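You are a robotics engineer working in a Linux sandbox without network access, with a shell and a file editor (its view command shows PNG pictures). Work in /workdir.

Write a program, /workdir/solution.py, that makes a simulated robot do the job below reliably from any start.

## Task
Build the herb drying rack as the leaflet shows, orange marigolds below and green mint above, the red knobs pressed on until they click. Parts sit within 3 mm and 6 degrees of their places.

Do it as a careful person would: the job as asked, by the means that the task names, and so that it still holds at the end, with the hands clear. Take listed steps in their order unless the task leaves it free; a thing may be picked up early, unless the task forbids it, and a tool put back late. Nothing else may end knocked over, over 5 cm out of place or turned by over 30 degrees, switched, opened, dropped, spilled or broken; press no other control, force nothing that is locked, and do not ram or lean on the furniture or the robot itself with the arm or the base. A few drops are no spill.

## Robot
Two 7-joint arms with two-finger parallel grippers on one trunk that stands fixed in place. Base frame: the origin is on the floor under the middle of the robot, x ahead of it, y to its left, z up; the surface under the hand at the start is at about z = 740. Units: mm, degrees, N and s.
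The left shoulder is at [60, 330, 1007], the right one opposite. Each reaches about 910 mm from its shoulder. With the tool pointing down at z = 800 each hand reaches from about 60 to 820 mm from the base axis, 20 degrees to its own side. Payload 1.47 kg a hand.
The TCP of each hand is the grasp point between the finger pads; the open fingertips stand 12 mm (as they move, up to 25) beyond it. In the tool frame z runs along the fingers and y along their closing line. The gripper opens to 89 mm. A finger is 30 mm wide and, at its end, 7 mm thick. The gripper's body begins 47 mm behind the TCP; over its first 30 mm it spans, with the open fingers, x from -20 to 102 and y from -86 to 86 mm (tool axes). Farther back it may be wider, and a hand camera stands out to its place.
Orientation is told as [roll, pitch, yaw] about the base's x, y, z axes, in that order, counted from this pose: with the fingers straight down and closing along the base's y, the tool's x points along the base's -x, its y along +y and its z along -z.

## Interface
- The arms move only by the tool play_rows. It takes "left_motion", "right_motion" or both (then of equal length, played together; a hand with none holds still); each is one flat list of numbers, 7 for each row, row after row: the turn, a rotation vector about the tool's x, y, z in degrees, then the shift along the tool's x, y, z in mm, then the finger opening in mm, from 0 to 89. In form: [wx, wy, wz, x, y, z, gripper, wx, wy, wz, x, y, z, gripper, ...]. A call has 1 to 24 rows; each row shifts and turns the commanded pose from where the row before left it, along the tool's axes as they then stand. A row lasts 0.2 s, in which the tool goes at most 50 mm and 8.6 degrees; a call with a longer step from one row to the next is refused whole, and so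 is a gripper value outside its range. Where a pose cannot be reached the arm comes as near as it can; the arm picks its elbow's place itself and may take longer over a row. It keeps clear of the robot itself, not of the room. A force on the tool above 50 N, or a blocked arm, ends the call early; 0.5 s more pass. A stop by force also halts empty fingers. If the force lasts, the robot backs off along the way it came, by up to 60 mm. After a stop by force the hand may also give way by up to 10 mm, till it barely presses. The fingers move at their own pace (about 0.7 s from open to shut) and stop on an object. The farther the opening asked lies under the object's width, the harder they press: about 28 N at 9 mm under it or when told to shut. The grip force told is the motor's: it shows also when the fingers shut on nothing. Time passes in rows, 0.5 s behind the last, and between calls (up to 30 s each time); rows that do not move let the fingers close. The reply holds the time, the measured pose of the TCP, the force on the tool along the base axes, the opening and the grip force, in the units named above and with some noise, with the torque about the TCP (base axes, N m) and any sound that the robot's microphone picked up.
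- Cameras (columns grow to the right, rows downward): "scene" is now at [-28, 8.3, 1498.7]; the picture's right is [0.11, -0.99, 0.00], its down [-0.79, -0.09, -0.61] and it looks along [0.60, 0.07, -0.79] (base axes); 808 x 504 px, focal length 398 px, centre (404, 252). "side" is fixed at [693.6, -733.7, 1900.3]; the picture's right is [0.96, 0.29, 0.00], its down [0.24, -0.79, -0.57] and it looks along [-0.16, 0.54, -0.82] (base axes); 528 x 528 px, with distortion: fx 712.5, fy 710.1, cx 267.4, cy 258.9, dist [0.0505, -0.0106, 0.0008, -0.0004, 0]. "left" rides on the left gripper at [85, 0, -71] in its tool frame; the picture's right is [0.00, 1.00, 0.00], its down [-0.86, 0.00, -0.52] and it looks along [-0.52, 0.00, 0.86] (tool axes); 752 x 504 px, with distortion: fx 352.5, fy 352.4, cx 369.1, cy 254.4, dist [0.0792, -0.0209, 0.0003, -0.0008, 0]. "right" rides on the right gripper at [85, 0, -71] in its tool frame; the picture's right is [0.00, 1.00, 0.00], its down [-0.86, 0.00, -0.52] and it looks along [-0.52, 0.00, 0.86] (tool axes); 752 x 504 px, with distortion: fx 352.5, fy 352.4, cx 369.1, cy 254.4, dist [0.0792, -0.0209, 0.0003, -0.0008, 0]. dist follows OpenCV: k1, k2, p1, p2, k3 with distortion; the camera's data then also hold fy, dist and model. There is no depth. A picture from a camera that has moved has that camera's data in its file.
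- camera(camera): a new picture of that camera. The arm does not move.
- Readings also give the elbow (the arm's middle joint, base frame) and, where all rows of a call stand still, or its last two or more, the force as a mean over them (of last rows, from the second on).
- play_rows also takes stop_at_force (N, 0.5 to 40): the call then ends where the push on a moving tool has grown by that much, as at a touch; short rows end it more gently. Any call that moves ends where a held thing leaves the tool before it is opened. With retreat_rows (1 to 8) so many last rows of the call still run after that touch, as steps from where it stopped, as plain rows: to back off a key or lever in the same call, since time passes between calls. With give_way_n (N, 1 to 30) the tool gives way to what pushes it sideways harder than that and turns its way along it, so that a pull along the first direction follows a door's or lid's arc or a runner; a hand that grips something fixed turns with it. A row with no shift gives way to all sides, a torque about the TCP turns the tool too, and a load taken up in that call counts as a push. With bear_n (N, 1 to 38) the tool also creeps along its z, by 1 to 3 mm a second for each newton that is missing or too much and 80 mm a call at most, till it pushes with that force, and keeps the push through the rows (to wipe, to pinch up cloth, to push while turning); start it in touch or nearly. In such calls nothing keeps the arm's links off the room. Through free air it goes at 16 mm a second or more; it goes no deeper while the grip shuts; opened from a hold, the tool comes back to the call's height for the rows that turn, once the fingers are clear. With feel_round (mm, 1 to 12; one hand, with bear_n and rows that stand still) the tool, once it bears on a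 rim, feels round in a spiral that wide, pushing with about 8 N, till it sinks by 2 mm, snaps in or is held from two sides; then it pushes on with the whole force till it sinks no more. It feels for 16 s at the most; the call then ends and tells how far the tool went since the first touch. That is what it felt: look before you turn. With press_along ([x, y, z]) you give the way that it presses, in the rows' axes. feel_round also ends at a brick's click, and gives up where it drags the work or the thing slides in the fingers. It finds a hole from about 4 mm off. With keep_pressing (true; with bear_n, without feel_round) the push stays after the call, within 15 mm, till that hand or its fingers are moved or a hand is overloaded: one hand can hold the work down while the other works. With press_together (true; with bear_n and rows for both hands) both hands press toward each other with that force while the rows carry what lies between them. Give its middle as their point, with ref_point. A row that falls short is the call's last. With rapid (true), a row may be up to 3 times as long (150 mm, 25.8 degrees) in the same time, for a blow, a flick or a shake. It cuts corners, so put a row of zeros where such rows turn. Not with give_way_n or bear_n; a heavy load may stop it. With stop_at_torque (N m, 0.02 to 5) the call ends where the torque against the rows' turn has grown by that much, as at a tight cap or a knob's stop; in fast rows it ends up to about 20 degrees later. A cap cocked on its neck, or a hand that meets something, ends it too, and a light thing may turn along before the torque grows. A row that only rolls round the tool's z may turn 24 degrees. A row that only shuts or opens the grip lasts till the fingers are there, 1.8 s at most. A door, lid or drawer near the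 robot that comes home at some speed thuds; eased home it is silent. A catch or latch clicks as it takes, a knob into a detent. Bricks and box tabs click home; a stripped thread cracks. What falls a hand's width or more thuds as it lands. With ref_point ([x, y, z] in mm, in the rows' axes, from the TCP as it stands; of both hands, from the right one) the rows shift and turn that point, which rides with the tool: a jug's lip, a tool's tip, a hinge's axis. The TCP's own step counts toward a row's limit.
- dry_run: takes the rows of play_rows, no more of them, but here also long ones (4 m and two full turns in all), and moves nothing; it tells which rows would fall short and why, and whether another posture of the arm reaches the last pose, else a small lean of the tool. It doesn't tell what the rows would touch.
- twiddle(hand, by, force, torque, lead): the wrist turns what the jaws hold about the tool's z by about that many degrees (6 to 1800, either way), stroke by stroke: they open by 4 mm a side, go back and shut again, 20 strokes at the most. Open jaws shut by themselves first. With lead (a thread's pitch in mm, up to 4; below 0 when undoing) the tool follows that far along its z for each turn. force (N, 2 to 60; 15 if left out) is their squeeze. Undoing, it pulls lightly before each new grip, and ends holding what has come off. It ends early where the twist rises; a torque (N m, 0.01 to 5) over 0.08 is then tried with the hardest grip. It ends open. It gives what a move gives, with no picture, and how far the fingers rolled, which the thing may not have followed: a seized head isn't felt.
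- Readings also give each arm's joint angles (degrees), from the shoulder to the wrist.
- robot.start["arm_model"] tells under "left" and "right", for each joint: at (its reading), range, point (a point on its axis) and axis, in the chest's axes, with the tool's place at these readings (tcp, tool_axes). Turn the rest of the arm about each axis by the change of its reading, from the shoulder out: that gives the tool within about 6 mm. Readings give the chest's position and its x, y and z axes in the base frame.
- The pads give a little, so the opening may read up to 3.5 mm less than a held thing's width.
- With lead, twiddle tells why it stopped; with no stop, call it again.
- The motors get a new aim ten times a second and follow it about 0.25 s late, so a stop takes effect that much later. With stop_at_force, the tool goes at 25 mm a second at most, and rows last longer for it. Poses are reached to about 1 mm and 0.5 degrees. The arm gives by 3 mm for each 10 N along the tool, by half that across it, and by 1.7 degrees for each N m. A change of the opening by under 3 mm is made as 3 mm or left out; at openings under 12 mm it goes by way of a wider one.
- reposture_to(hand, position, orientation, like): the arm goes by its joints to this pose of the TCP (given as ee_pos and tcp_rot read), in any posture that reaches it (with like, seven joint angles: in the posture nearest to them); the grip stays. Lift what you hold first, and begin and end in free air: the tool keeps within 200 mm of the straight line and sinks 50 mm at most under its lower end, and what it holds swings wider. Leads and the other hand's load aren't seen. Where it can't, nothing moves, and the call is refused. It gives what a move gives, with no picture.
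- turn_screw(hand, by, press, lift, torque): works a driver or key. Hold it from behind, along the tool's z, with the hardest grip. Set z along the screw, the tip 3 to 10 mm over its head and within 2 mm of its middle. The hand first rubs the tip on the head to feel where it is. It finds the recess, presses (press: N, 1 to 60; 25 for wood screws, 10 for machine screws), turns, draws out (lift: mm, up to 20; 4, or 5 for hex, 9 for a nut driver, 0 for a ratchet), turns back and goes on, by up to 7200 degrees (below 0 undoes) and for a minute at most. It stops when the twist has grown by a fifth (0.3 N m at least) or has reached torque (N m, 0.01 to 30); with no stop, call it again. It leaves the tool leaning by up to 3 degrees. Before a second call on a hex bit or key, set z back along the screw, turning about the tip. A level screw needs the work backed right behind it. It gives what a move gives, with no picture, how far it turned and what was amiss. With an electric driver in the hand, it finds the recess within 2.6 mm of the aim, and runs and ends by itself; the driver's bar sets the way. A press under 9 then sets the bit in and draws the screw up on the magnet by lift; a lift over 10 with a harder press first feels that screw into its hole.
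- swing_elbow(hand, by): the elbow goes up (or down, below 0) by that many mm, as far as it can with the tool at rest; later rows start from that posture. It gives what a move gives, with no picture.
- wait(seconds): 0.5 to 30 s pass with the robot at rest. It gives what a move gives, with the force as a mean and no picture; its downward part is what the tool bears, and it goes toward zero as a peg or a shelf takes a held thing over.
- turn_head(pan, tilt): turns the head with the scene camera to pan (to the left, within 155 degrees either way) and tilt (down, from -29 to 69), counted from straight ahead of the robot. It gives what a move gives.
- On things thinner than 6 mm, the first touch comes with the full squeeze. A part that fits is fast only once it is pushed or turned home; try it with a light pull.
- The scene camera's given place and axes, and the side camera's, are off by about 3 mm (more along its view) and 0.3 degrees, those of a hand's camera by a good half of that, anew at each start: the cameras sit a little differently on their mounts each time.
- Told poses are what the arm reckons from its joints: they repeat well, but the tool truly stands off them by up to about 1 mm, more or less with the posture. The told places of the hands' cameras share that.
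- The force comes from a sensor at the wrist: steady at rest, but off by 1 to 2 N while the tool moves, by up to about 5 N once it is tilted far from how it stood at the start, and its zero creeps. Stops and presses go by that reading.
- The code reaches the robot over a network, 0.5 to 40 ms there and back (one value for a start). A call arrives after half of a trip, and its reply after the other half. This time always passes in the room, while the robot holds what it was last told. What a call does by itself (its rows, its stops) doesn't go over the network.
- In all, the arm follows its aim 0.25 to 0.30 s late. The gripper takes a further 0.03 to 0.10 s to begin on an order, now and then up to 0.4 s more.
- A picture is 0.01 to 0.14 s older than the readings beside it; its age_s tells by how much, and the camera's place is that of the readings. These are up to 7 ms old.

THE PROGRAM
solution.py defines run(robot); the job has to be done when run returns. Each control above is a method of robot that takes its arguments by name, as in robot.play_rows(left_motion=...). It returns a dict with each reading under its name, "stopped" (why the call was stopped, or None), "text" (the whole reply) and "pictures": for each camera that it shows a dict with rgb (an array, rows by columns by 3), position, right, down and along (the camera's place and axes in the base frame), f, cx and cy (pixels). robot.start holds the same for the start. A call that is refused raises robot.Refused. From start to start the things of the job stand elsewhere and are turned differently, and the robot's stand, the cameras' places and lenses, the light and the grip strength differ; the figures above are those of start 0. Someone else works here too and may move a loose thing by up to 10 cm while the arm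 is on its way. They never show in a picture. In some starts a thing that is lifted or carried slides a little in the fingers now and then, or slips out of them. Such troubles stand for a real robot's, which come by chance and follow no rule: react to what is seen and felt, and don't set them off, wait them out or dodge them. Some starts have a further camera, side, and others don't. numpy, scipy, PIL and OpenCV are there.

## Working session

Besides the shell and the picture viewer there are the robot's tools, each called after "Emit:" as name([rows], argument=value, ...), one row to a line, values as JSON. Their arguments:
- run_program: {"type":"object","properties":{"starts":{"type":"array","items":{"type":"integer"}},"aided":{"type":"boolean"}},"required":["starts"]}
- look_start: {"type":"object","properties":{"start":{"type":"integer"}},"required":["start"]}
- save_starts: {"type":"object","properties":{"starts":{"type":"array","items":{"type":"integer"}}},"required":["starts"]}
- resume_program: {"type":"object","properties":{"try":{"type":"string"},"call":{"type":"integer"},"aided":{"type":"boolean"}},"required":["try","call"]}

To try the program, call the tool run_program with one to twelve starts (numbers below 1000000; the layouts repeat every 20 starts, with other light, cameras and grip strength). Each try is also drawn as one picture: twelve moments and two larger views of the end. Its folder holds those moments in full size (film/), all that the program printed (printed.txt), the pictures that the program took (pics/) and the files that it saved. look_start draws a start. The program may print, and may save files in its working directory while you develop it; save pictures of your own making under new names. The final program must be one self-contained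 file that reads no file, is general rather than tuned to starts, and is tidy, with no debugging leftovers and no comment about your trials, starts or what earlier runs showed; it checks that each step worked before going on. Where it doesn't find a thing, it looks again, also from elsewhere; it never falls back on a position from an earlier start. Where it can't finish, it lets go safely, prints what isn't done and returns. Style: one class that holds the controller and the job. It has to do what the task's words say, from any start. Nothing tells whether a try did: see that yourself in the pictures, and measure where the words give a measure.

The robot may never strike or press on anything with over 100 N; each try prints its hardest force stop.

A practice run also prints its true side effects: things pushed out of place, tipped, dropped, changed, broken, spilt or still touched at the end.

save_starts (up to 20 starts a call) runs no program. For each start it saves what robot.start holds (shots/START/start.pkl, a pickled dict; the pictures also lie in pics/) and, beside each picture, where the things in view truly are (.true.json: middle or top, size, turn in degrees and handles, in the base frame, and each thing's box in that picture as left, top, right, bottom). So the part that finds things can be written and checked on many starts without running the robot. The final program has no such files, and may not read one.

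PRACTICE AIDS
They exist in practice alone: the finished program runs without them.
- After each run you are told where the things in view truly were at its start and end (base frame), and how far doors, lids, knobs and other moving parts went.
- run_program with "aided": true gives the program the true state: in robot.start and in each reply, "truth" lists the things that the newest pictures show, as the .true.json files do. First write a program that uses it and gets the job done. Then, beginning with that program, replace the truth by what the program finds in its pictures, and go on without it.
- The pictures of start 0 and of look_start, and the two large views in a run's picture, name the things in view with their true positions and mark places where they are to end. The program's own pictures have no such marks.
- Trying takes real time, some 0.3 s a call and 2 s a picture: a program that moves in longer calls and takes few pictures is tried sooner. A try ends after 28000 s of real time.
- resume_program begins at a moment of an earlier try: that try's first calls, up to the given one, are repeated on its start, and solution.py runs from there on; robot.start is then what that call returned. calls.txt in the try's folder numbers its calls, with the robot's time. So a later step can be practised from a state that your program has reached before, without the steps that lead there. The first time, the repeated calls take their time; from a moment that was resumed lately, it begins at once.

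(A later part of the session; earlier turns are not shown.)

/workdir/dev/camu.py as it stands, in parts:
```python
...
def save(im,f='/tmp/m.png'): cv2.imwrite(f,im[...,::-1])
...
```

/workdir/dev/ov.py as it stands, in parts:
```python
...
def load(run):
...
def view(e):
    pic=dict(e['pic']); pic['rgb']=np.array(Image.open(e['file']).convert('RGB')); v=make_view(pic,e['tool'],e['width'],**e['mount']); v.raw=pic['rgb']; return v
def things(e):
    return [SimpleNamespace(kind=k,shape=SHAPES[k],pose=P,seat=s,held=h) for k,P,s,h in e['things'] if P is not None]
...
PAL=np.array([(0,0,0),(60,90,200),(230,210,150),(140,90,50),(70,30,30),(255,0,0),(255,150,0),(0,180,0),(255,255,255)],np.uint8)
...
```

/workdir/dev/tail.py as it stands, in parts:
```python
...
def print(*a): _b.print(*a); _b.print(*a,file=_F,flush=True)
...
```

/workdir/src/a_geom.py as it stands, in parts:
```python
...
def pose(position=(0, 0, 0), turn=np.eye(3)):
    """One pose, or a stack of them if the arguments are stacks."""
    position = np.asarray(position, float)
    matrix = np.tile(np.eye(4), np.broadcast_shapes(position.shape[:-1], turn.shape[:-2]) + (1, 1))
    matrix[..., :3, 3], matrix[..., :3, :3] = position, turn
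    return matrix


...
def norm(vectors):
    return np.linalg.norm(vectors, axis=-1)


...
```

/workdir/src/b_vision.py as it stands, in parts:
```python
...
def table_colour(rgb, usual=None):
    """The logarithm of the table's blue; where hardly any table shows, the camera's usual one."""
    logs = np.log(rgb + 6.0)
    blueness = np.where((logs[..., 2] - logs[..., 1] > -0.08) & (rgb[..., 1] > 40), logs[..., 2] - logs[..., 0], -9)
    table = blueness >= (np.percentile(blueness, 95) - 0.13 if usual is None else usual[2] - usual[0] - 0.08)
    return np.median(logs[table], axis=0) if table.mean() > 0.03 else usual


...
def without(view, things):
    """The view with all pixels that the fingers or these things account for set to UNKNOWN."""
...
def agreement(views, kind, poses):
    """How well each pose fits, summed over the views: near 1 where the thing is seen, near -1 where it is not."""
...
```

```bash
cd /workdir; sed -n 1,400p runs/017_start50/log.txt | awk '{print substr($0,1,170)}' | grep -n -E "measure|PLAN|LOSE|load" | head -70; cat dev/ov.py
```

```text
28:[64s r150 p5] PLAN short [393.3   7.4 740. ] seat right cost 0.1 to [495.   60.4 762. ] twist 255>249 lean 0>0 w21
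29:[67s r156 p6]   measure short True [0.88] [394.2   7.5 740. ] sl0.0 yaw-60.0 ERR[ 0.2 -0.5  0.3] tt0
30:[73s r168 p7]   measure short True [0.88] [393.9   8.  740. ] sl0.0 yaw-60.0 ERR[-0.1 -0.   0.4] tt0
31:[80s r186 p8]   load True [0.96, 0.96] grip [ 1.   0.4 49.9] axis[-0.6  0.6] ERR[ 0.7 -0.8  0.8] tt0
34:[85s r196 p9]   load True [0.85, 0.85] grip [ 0.9  0.  50.3] axis[-0.8  0.6] ERR[ 0.4 -1.   0.8] tt0
38:[97s r219 p10] PLAN short [363.4 192.7 740. ] seat left cost 0.6 to [478.7 236.2 762. ] twist 189>183 lean 0>0 w21
39:[100s r227 p11]   measure short True [0.72] [363.4 193.5 740. ] sl0.0 yaw165.0 ERR[0.4 0.5 0.3] tt0
40:[106s r236 p12]   measure short True [0.82] [363.6 193.4 740. ] sl0.0 yaw165.0 ERR[0.6 0.4 0.3] tt0
41:[116s r259 p13]   load True [0.94, 0.95] grip [-0.4 -1.2 52.3] axis[-1.8  0. ] ERR[-0.8  1.3 -1.1] tt0
44:[121s r275 p14]   load True [0.82, 0.82] grip [-1.2 -1.1 52.7] axis[0.  0.2] ERR[-0.5  1.3 -1.4] tt3
48:[125s r290 p15] PLAN short [ 359.4 -235.3  740. ] seat left cost 0.3 to [612.   72.9 762. ] twist 257>255 lean 0>0 w21
49:[132s r298 p16]   measure short True [0.88] [ 359.8 -233.5  740. ] sl0.0 yaw-165.0 ERR[-0.2  0.5  0.4] tt0
50:[137s r306 p17]   measure short False [0.9] [ 359.8 -233.5  740. ] sl0.0 yaw-165.0 ERR[-0.2  0.5  0.4] tt0
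51:[137s r306 p17] LOSE short [ 359.8 -233.5  740. ] sl0.0 yaw-165.0
56:[141s r323 p18] PLAN short [ 359.8 -233.5  740. ] seat left cost 0.6 to [612.   72.9 762. ] twist 272>270 lean 0>0 w21
57:[146s r328 p19]   measure short True [0.84] [ 359.6 -233.1  740. ] sl0.0 yaw-150.0 ERR[-0.4  0.9  0.3] tt0
58:[151s r336 p20]   measure short True [0.91] [ 360.8 -233.1  740. ] sl0.0 yaw-150.0 ERR[0.8 0.9 0.3] tt0
59:[161s r353 p21]   load True [0.9, 0.94] grip [ 1.1 -0.7 52.1] axis[-1.5 -0.1] ERR[-0.8 -0.1 -1.2] tt0
62:[166s r366 p22]   load True [0.93, 0.93] grip [ 1.  -0.9 52.2] axis[-2.2  0.2] ERR[-0.5 -0.5 -1.4] tt1
66:[170s r377 p23] PLAN short [297.5 432.3 740. ] seat left cost 2.3 to [592.2 248.5 762. ] twist 247>239 lean 0>0 w21
67:[176s r385 p24]   measure short True [0.91] [296.6 431.2 740. ] sl0.0 yaw-90.0 ERR[-0.4  0.2  0.3] tt0
68:[180s r392 p25]   measure short False [0.96] [296.6 431.2 740. ] sl0.0 yaw-90.0 ERR[-0.4  0.2  0.3] tt0
69:[180s r392 p25] LOSE short [296.6 431.2 740. ] sl0.0 yaw-90.0
74:[184s r409 p26] PLAN short [296.2 432.4 740. ] seat left cost 3.0 to [592.2 248.5 762. ] twist 247>239 lean 0>0 w21
75:[190s r414 p27]   measure short True [0.95] [296.6 431.6 740. ] sl0.0 yaw-90.0 ERR[-0.4  0.6  0.4] tt0
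76:[195s r421 p28]   measure short False [1.0] [296.6 431.6 740. ] sl0.0 yaw-90.0 ERR[-0.4  0.6  0.4] tt0
77:[195s r421 p28] LOSE short [296.6 431.6 740. ] sl0.0 yaw-90.0
82:[198s r436 p29] PLAN short [296.3 432.  740. ] seat left cost 3.5 to [592.2 248.5 762. ] twist 247>239 lean 0>0 w21
83:[203s r442 p30]   measure short True [0.94] [296.1 431.9 740. ] sl0.0 yaw-90.0 ERR[-0.9  0.9  0.3] tt0
84:[207s r451 p31]   measure short False [0.97] [296.1 431.9 740. ] sl0.0 yaw-90.0 ERR[-0.9  0.9  0.3] tt0
85:[207s r451 p31] LOSE short [296.1 431.9 740. ] sl0.0 yaw-90.0
90:[211s r464 p32] PLAN short [296.4 432.1 740. ] seat left cost 4.6 to [592.2 248.5 762. ] twist 262>254 lean 0>0 w21
91:[216s r468 p33]   measure short True [0.88] [296.8 431.5 740. ] sl0.0 yaw-75.0 ERR[-0.2  0.5  0.4] tt0
92:[220s r476 p34]   measure short True [0.98] [296.8 432.2 740. ] sl0.0 yaw-75.0 ERR[-0.2  1.2  0.4] tt0
93:[230s r497 p35]   load True [0.96, 0.96] grip [ 0.6 -0.8 52.5] axis[-1.6  0.1] ERR[-1.1  0.2 -1.3] tt0
96:[236s r513 p36]   load True [0.93, 0.93] grip [ 0.  -0.9 53.2] axis[-1.9  0.2] ERR[-1.1 -1.1 -1.5] tt1
100:[239s r523 p37] PLAN marigold [624.5 518.3 740. ] seat left cost 0.4 to [543.8 155.1 812. ] twist 301>206 lean 0>0 w14
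101:[243s r529 p38]   measure marigold True [0.95] [623.5 519.7 740. ] sl0.0 yaw-130.7 ERR[-1.5  0.7  0. ] tt0 dyaw0.3
102:[247s r536 p39]   measure marigold True [0.89] [624.1 519.4 740. ] sl0.0 yaw-130.7 ERR[-0.9  0.4 -0. ] tt0 dyaw0.3
103:[249s r542 p40]   measure marigold True [0.81] [624.2 519.5 740. ] sl0.0 yaw-130.8 ERR[-0.8  0.5 -0. ] tt0 dyaw0.2
104:[257s r561 p41]   load True [0.84, 0.84] grip [-0.6 -1.1 33.5] axis[-0.   0.1] ERR[ 1.   1.3 -0.1] tt0 dyaw-0.0
107:[267s r586 p42]   load True [0.77, 0.76] grip [-0.8 -0.9 33.9] axis[ 0.  -0.2] ERR[1.1 1.1 0.1] tt0 dyaw-0.4
111:[277s r606 p43] PLAN long [436.6 -31.5 740. ] seat right cost 0.0 to [496.2  62.1 828. ] twist 292>294 lean 0>0 w21
112:[281s r614 p44]   measure long True [0.99] [435.9 -31.  740. ] sl0.0 yaw-30.0 ERR[-1.1  0.   0. ] tt0
113:[286s r620 p45]   measure long True [0.96] [436.2 -30.9 740. ] sl0.0 yaw-30.0 ERR[-0.8  0.1  0. ] tt0
114:[290s r631 p46]   load True [0.98, 0.98] grip [-0.3  0.2 70.6] axis[-0.1 -0. ] ERR[-0.7 -0.1 -0.2] tt0
117:[295s r647 p47]   load True [0.93, 0.94] grip [-0.3 -0.  70.3] axis[-0.2  0.2] ERR[-0.4 -0.2  0.6] tt0
121:[304s r664 p48] PLAN long [509.9 345.8 740. ] seat left cost 0.0 to [593.6 247.1 828. ] twist 58>59 lean 0>0 w21
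122:[306s r670 p49]   measure long True [0.92] [510.4 345.9 740. ] sl0.0 yaw60.0 ERR[ 0.4 -1.1  0. ] tt0
123:[311s r679 p50]   measure long True [0.93] [510.6 346.3 740. ] sl0.0 yaw60.0 ERR[ 0.6 -0.7  0. ] tt0
124:[316s r691 p51]   load True [0.98, 0.97] grip [ 0.4 -0.2 72.6] axis[0.2 0.2] ERR[-0.2 -0.5  0.4] tt0
127:[321s r705 p52]   load True [0.96, 0.96] grip [ 0.6 -0.5 72.5] axis[-0. -0.] ERR[-0.5 -0.6  0.3] tt0
131:[324s r718 p53] PLAN long [ 404.6 -217.5  740. ] seat left cost 0.0 to [610.7  71.5 828. ] twist 58>61 lean 0>0 w21
132:[329s r726 p54]   measure long True [0.99] [ 402.8 -219.9  740. ] sl0.0 yaw0.0 ERR[-1.2 -0.9 -0. ] tt0
133:[333s r734 p55]   measure long True [0.99] [ 402.7 -219.4  740. ] sl0.0 yaw0.0 ERR[-1.3 -0.4 -0. ] tt0
134:[337s r739 p56]   measure long True [0.94] [ 403.3 -219.3  740. ] sl0.0 yaw-0.0 ERR[-0.7 -0.3 -0. ] tt0
135:[343s r752 p57]   load True [0.98, 0.98] grip [-0.9 -0.3 71.3] axis[-0.4  0.1] ERR[ 0.3 -0.2 -0.5] tt0
138:[348s r771 p58]   load True [0.95, 0.95] grip [ 1.6 -0.1 72.1] axis[-2.8 -0.2] ERR[-0.1 -0.5 -1.2] tt0
142:[352s r783 p59] PLAN long [293.5 475.4 740. ] seat left cost 1.4 to [478.5 235.6 828. ] twist 58>63 lean 0>0 w21
143:[357s r790 p60]   measure long True [0.96] [294.8 473.3 740. ] sl0.0 yaw90.0 ERR[ 0.8 -0.7  0. ] tt0
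144:[360s r796 p61]   measure long True [0.97] [295.  473.4 740. ] sl0.0 yaw90.0 ERR[ 1.  -0.6  0. ] tt0
145:[366s r809 p62]   load True [0.96, 0.96] grip [-0.2 -0.2 70.3] axis[-0.3 -0.1] ERR[-0.2 -0.4 -0.2] tt0
148:[372s r831 p63]   load True [0.98, 0.98] grip [-0.4 -0.3 70.3] axis[-0.1 -0.1] ERR[-0.2 -0.9  0.2] tt0
152:[375s r846 p64] PLAN mint [603.7 -76.9 740. ] seat left cost 0.8 to [544.9 153.6 898. ] twist 216>206 lean 0>0 w14
153:[381s r854 p65]   measure mint True [0.95] [605.1 -74.6 740. ] sl0.0 yaw89.1 ERR[1.1 0.4 0. ] tt0 dyaw0.1
154:[388s r865 p66]   measure mint True [0.88] [605.1 -74.3 740. ] sl0.0 yaw89.1 ERR[1.1 0.7 0. ] tt0 dyaw0.1
155:[390s r870 p67]   measure mint True [0.8] [605.1 -74.1 740. ] sl0.0 yaw89.1 ERR[1.1 0.9 0. ] tt0 dyaw0.1
156:[397s r888 p68]   load True [0.84, 0.84] grip [ 1.2 -1.2 33.7] axis[ 0. -0.] ERR[ 0.9  1.3 -0.3] tt0 dyaw0.2
159:[404s r916 p69]   load True [0.77, 0.77] grip [ 1.1 -1.2 33.7] axis[0.1 0.1] ERR[1.  0.8 0.2] tt0 dyaw-0.4
163:[409s r944 p70] PLAN knob [479.4  13.5 740. ] seat left cost 3.2 to [612.3  73.3 914. ] twist 119>66 lean 15>15 w24
import sys,pickle,glob,re,json; sys.path[:0]=['/workdir','/workdir/dev']
from solution import *
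import solution as S
from PIL import Image
def load(run):
    L=pickle.load(open(f'/workdir/runs/{run}/log.pkl','rb'))
    F=sorted([f for f in glob.glob(f'/workdir/runs/{run}/pics/*.png') if not f.split('/')[-1].startswith('000')],key=lambda f:int(f.split('/')[-1].split('_')[0]))
    for e,f in zip(L,F): e['file']=f
    M={}
    for h in('left','right'):
        pic=json.load(open(f'/workdir/runs/{run}/pics/000_{h}.json')); pic['rgb']=np.array(Image.open(f'/workdir/runs/{run}/pics/000_{h}.png').convert('RGB'))
        st=pickle.load(open(f"/workdir/shots/{int(run.split('start')[1])%20}/start.pkl",'rb'))
        e=[e for e in L if e['hand']==h]
        if not e: continue
        e=e[0]; cam=lambda p:pose(p['position'],np.array([p['right'],p['down'],p['along']]).T)
        T=cam(pic)@inverse(cam(e['pic']))@e['tool']
        v0=make_view(pic,T,89); M[h]=dict(mount=mount_error(v0),blue=table_colour(v0.rgb))
    for e in L: e['mount']=M[e['hand']]
    if len(L)!=len(F): print('count mismatch',len(L),len(F))
    return {e['n']:e for e in L}
def view(e):
    pic=dict(e['pic']); pic['rgb']=np.array(Image.open(e['file']).convert('RGB')); v=make_view(pic,e['tool'],e['width'],**e['mount']); v.raw=pic['rgb']; return v
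def things(e):
    return [SimpleNamespace(kind=k,shape=SHAPES[k],pose=P,seat=s,held=h) for k,P,s,h in e['things'] if P is not None]
def draw(v,T,scale=2,others=()):
    im=cv2.resize(v.raw,None,fx=scale,fy=scale,interpolation=cv2.INTER_CUBIC)
    for t in T:
        p,tg=outline(t,v.eye); seen=np.ones(len(p),bool)
        for o in list(T)+[v.fingers]+list(others): seen&=~hidden(o,p,v.eye)
        seen&=(p-v.eye)@v.axes[2]>10
        for q in project(v,p[seen]): cv2.circle(im,tuple(int(x) for x in np.rint((q+.5)*scale-.5)),1,(0,255,255),-1)
    return im
PAL=np.array([(0,0,0),(60,90,200),(230,210,150),(140,90,50),(70,30,30),(255,0,0),(255,150,0),(0,180,0),(255,255,255)],np.uint8)
if __name__=='__main__':
    L=load(sys.argv[1]); ims=[]; sc=float(sys.argv[2])
    for n in map(int,sys.argv[3:]):
        v=view(L[n]); im=draw(v,[t for t in things(L[n]) if t.kind!='leaflet'],sc); cv2.putText(im,str(n),(5,25),0,0.9,(255,255,0),2); ims.append(im)
    cols=1 if len(ims)==1 else 2
    while len(ims)%cols: ims.append(ims[0]*0)
    Image.fromarray(np.vstack([np.hstack(ims[i:i+cols]) for i in range(0,len(ims),cols)])).save('/tmp/m.png')
```

```bash
cd /workdir; cat > /tmp/t.py <<'E'
import sys; sys.path[:0]=['/workdir/dev']
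from ov import *
L=load('017_start50'); ims=[]
for n in (17,25,34):
    e=L[n]; v=view(e); T=things(e)
    t=min([t for t in T if t.kind=='short'],key=lambda t:norm(t.pose[:2,3]-e['tool'][:2,3]))
    w=without(v,[o for o in T if o is not t])
    print(n,agreement([v],'short',t.pose[None]),agreement([w],'short',t.pose[None]),e['mount'],table_colour(v.rgb,e['mount']['blue']))
    ims.append(np.hstack([v.raw,PAL[w.colours]]))
Image.fromarray(np.vstack(ims)).save('/tmp/m.png')
E
python3 /tmp/t.py
```

```text
17 [-0.2] [0.2] {'mount': array([ 0.9,  2.2, -2.3]), 'blue': array([4.4, 4.7, 4.8], dtype=float32)} [4.4 4.7 4.9]
25 [-0.3] [0.1] {'mount': array([ 0.9,  2.2, -2.3]), 'blue': array([4.4, 4.7, 4.8], dtype=float32)} [4.5 4.8 4.9]
34 [0.3] [0.5] {'mount': array([ 0.9,  2.2, -2.3]), 'blue': array([4.4, 4.7, 4.8], dtype=float32)} [4.4 4.7 4.8]
```

View /tmp/m.png

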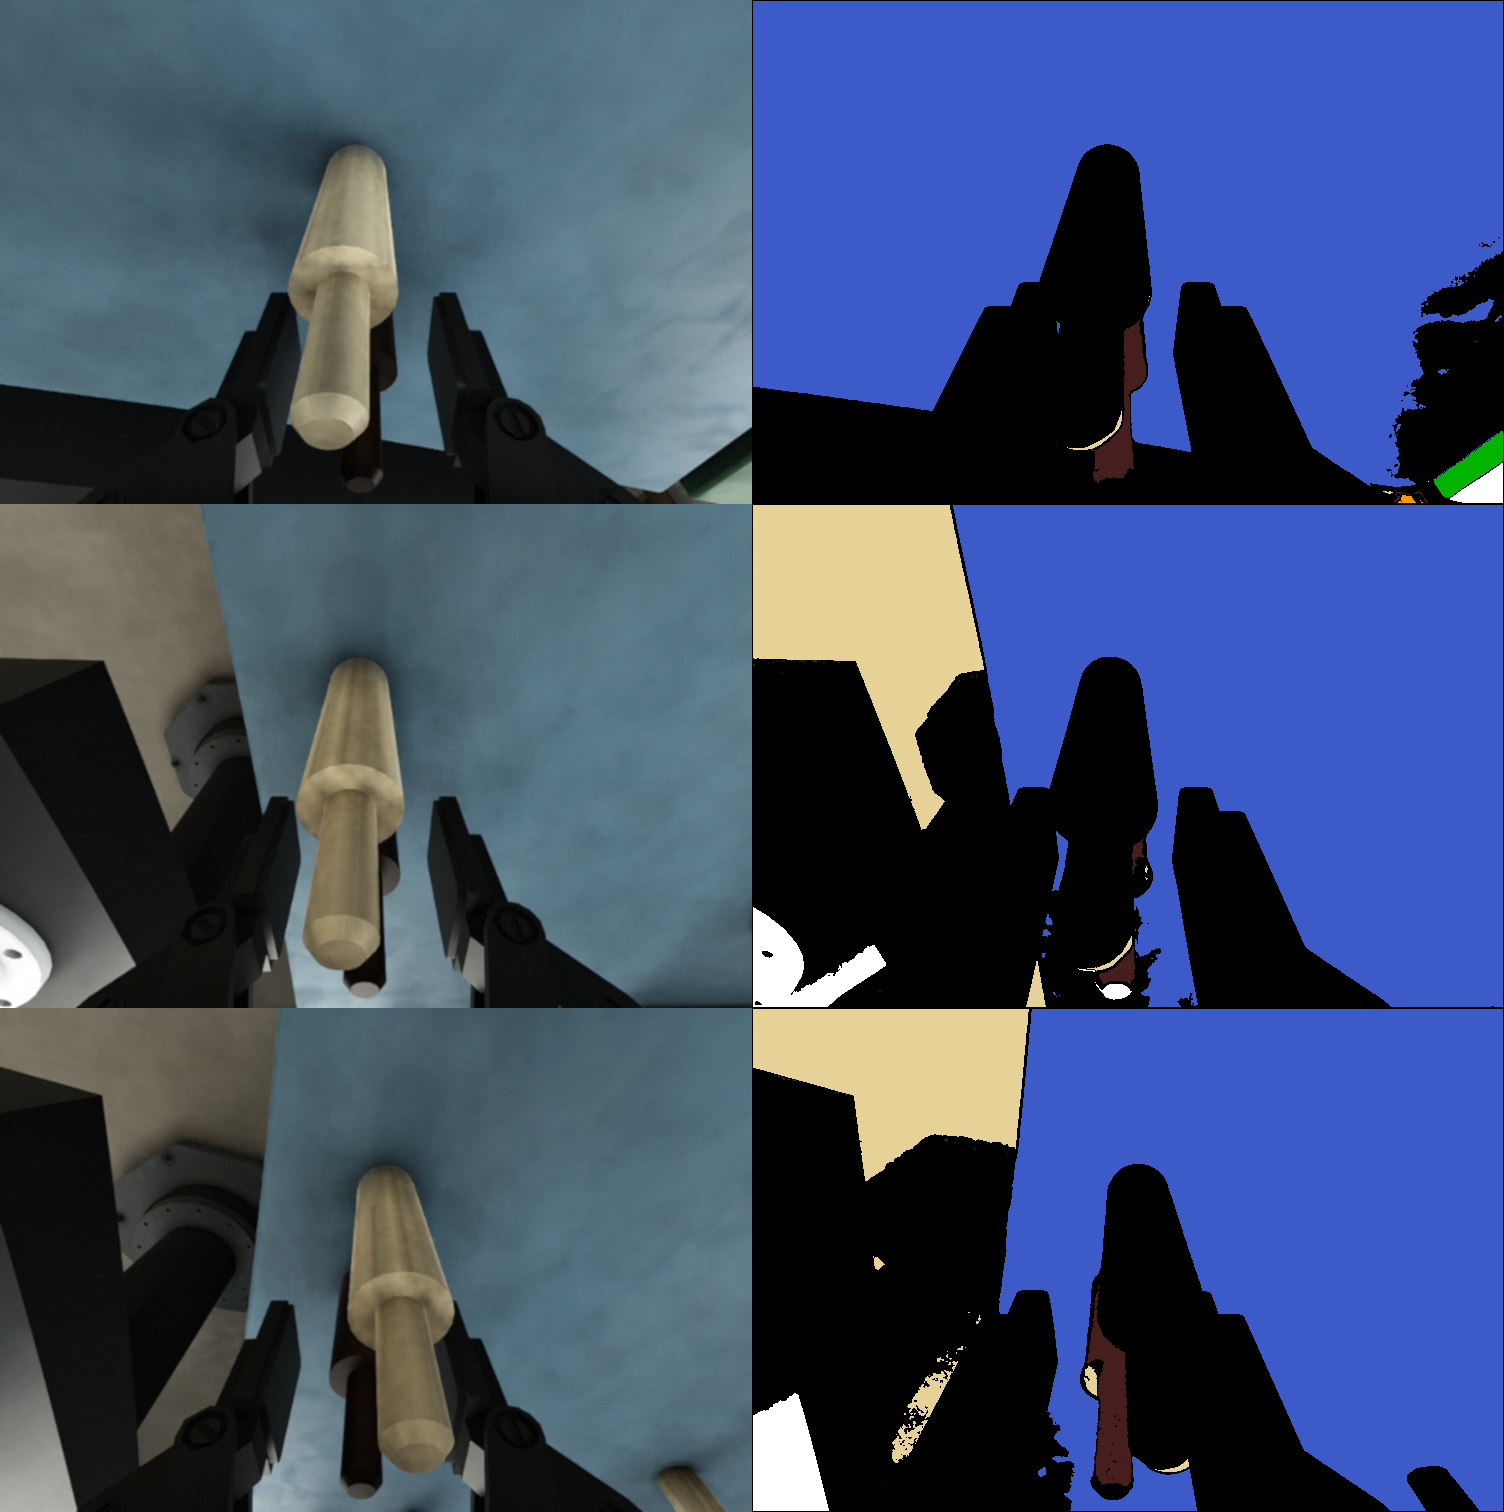

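```bash
cd /workdir; python3 dev/ov.py 017_start53 1.4 89; cat dev/t_relay.py; cat dev/t_plan.py; cat dev/ed.py
```

```text
import sys; sys.path[:0]=['.','dev']
from t_lost import *
run,n=sys.argv[1],int(sys.argv[2])
L=load(run); b=builder(L[n]); S._p=print
b.area=Delaunay([P[:2,3] for k,P,s,h in L[3]['things'] if P is not None and k!='leaflet'])
part=next(t for t in b.things if t.pose is not None and not t.seat and slant(t.pose[:3,2])>45 and t.pose[1,3]<100)
print(part.kind,S._d(part.pose),part.pose[:3,2]); print([(t.kind,t.pose[:2,3].round()) for t in b.known()])
seat=b.open_seats(part.kind)[0]
for places in b.free_places(part,b.base.pose@seat.offset):
    print(len(places),[(p[:2,3],round(c,1)) for p,c in places[:8]], len({tuple(p[:2,3].round()) for p,c in places}))
    if places:
        P=transfers(part,places,b.known(part),{'left':180,'right':180},False)
        for p in P[:3]: print('  ',p.hand,round(p.cost,1),p.end[:3,3],slant(-p.pick[:3,2]),slant(-p.put[:3,2]),twist(p.hand,p.pick),twist(p.hand,p.put))
import sys,time,json,glob,pickle; sys.path[:0]=['.','dev']
from solution import *
import solution as S
class Fake:
    class Refused(Exception): pass
for i in map(int,sys.argv[1:]):
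    r=Fake(); r.start=pickle.load(open(f'shots/{i}/start.pkl','rb')); b=RackBuilder(r)
    T={}
    for f in glob.glob(f'shots/{i}/pics/*.true.json'):
        for t in json.load(open(f))['things']:
            if t['name'] in S._KIND: T[(S._KIND[t['name']],*t['centre'][:2])]=t
    b.search()
    for th in b.things:
        k=next((k for k in T if k[0]==th.kind),None)
        if k:
            t=T.pop(k); th.pose=pose((*k[1:],TABLE))@spins(t['yaw']+90*(th.kind=='leaflet'))@pose((-96*(th.kind=='leaflet'),0,0))
    b.area=Delaunay([t.pose[:2,3] for t in b.known() if t.kind!='leaflet'])
    b.reaches=lambda *a:True; b.find=lambda w:None
    def pick(part,plan): b.cur=part; b.busy=plan.hand; b.aims[plan.hand]=plan.put
    def insert(seat,end): b.cur.seat=seat; b.cur.tries=0; b.put_rack(b.base.pose)
    def set_down(p): b.cur.pose=p
    b.pick,b.insert,b.set_down=pick,insert,set_down; b.present_twist=lambda h:twist(h,b.aims[h])
    print('=====',i)
    for n in range(20):
        if not b.open_seats(): break
        try: b.advance(b.open_seats()[0].kind)
        except LookupError as e: print('FAIL',e); break
def sub(f,*pairs):
    s=open(f).read()
    for a,b in pairs:
        assert s.count(a)==1,(f,a,s.count(a))
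        s=s.replace(a,b)
    open(f,'w').write(s)
def between(f,a,b):
    s=open(f).read(); i=s.index(a); return s[i:s.index(b,i)]
A,B,C,D=['/workdir/src/'+n for n in('a_geom.py','b_vision.py','c_plan.py','d_job.py')]
T='/workdir/dev/tail.py'
```

View /tmp/m.png

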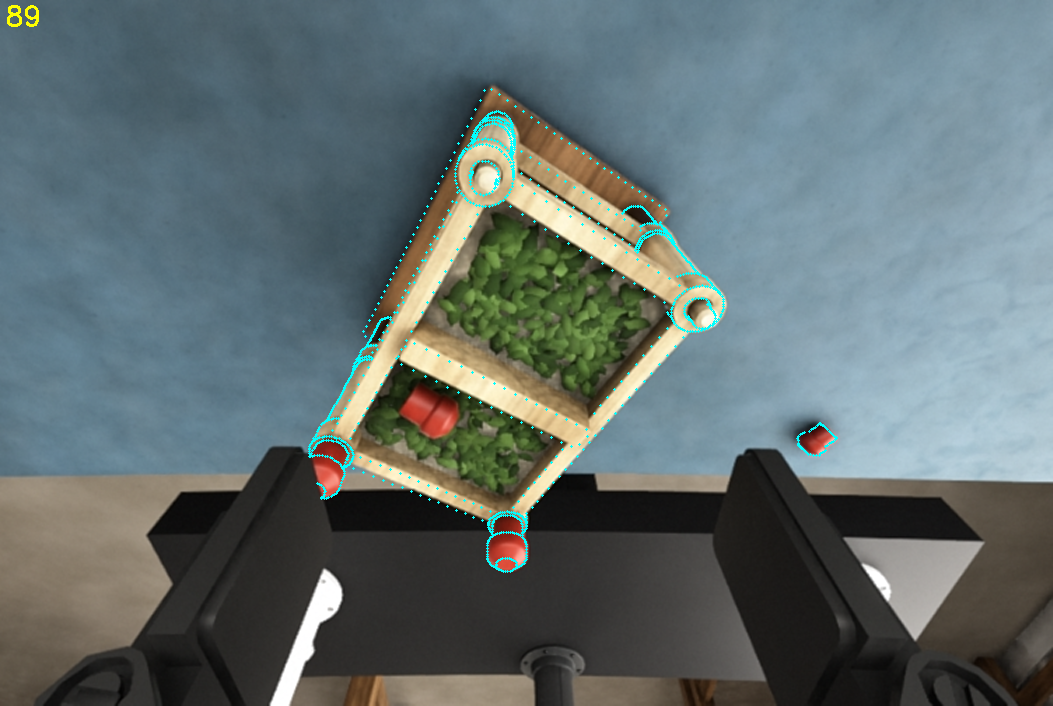

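```bash
cd /workdir; python3 dev/ov.py 017_start48 0.8 61 62 63 65 66 67; grep -n -A14 "364s r840" runs/017_start48/log.txt | cut -c1-190
```

```text
153:[364s r840 p62] found mint [ 585.5 -206.9  755.9] sl7.1 yaw74.9 ERR[1.  1.6 3.8] tt6 dyaw-0.1
154-[364s r847 p62] PLAN mint [ 585.5 -206.9  755.9] seat right cost 1.9 to [520.1  -9.4 898. ] twist 155>145 lean 7>0 w14
155-[371s r855 p63]   measure mint True [0.96] [ 584.1 -207.1  752.7] sl6.0 yaw74.8 ERR[0.  1.5 0.6] tt6 dyaw-0.2
156-[376s r863 p64]   measure mint True [0.89] [ 583.9 -207.2  752.7] sl6.1 yaw74.8 ERR[-0.1  1.4  0.6] tt6 dyaw-0.2
157-[378s r868 p65]   measure mint True [0.78] [ 584.1 -207.3  752.7] sl6.1 yaw74.8 ERR[0.1 1.3 0.7] tt6 dyaw-0.2
158-[380s r879 p65]   play right {} [584.0, -211.5, 965.3] F [0.2, 0.1, -0.8] w 14.0 None thud
159-[385s r886 p66]   load True [0.8, 0.81] grip [ 0.2 -1.4 33.9] axis[-0.1  0.1] ERR[-0.6  0.9  0.7] tt0 dyaw-0.5
160-[385s r888 p66] LOSE base [520.1  -9.4 740. ] sl0.0 yaw89.7
161-Trying again: the rack is not where it was.
162-[389s r900 p67]   load True [0.78, 0.79] grip [ 0.5 -0.8 33.9] axis[-0. -0.] ERR[0.2 0.5 0.2] tt6 dyaw0.0
163-[389s r900 p67] missing ['base'] []
164-[396s r920 p67]   play right {'stop_at_force': 4} [583.5, -211.4, 786.1] F [0.4, -0.1, 0.1] w 14.0 stopped in row 12 (right hand): the force on the tool changed by as much as was asked; 
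165-[401s r926 p68]   measure mint True [0.89] [ 583.9 -206.8  752.9] sl6.1 yaw75.0 ERR[-0.1  0.8  0.8] tt6 dyaw0.0
166-[403s r929 p68] missing ['base'] []
167-[405s r933 p69] look_at [520.1  -9.4] right [ 557.9  -23.1 1060.1]
```

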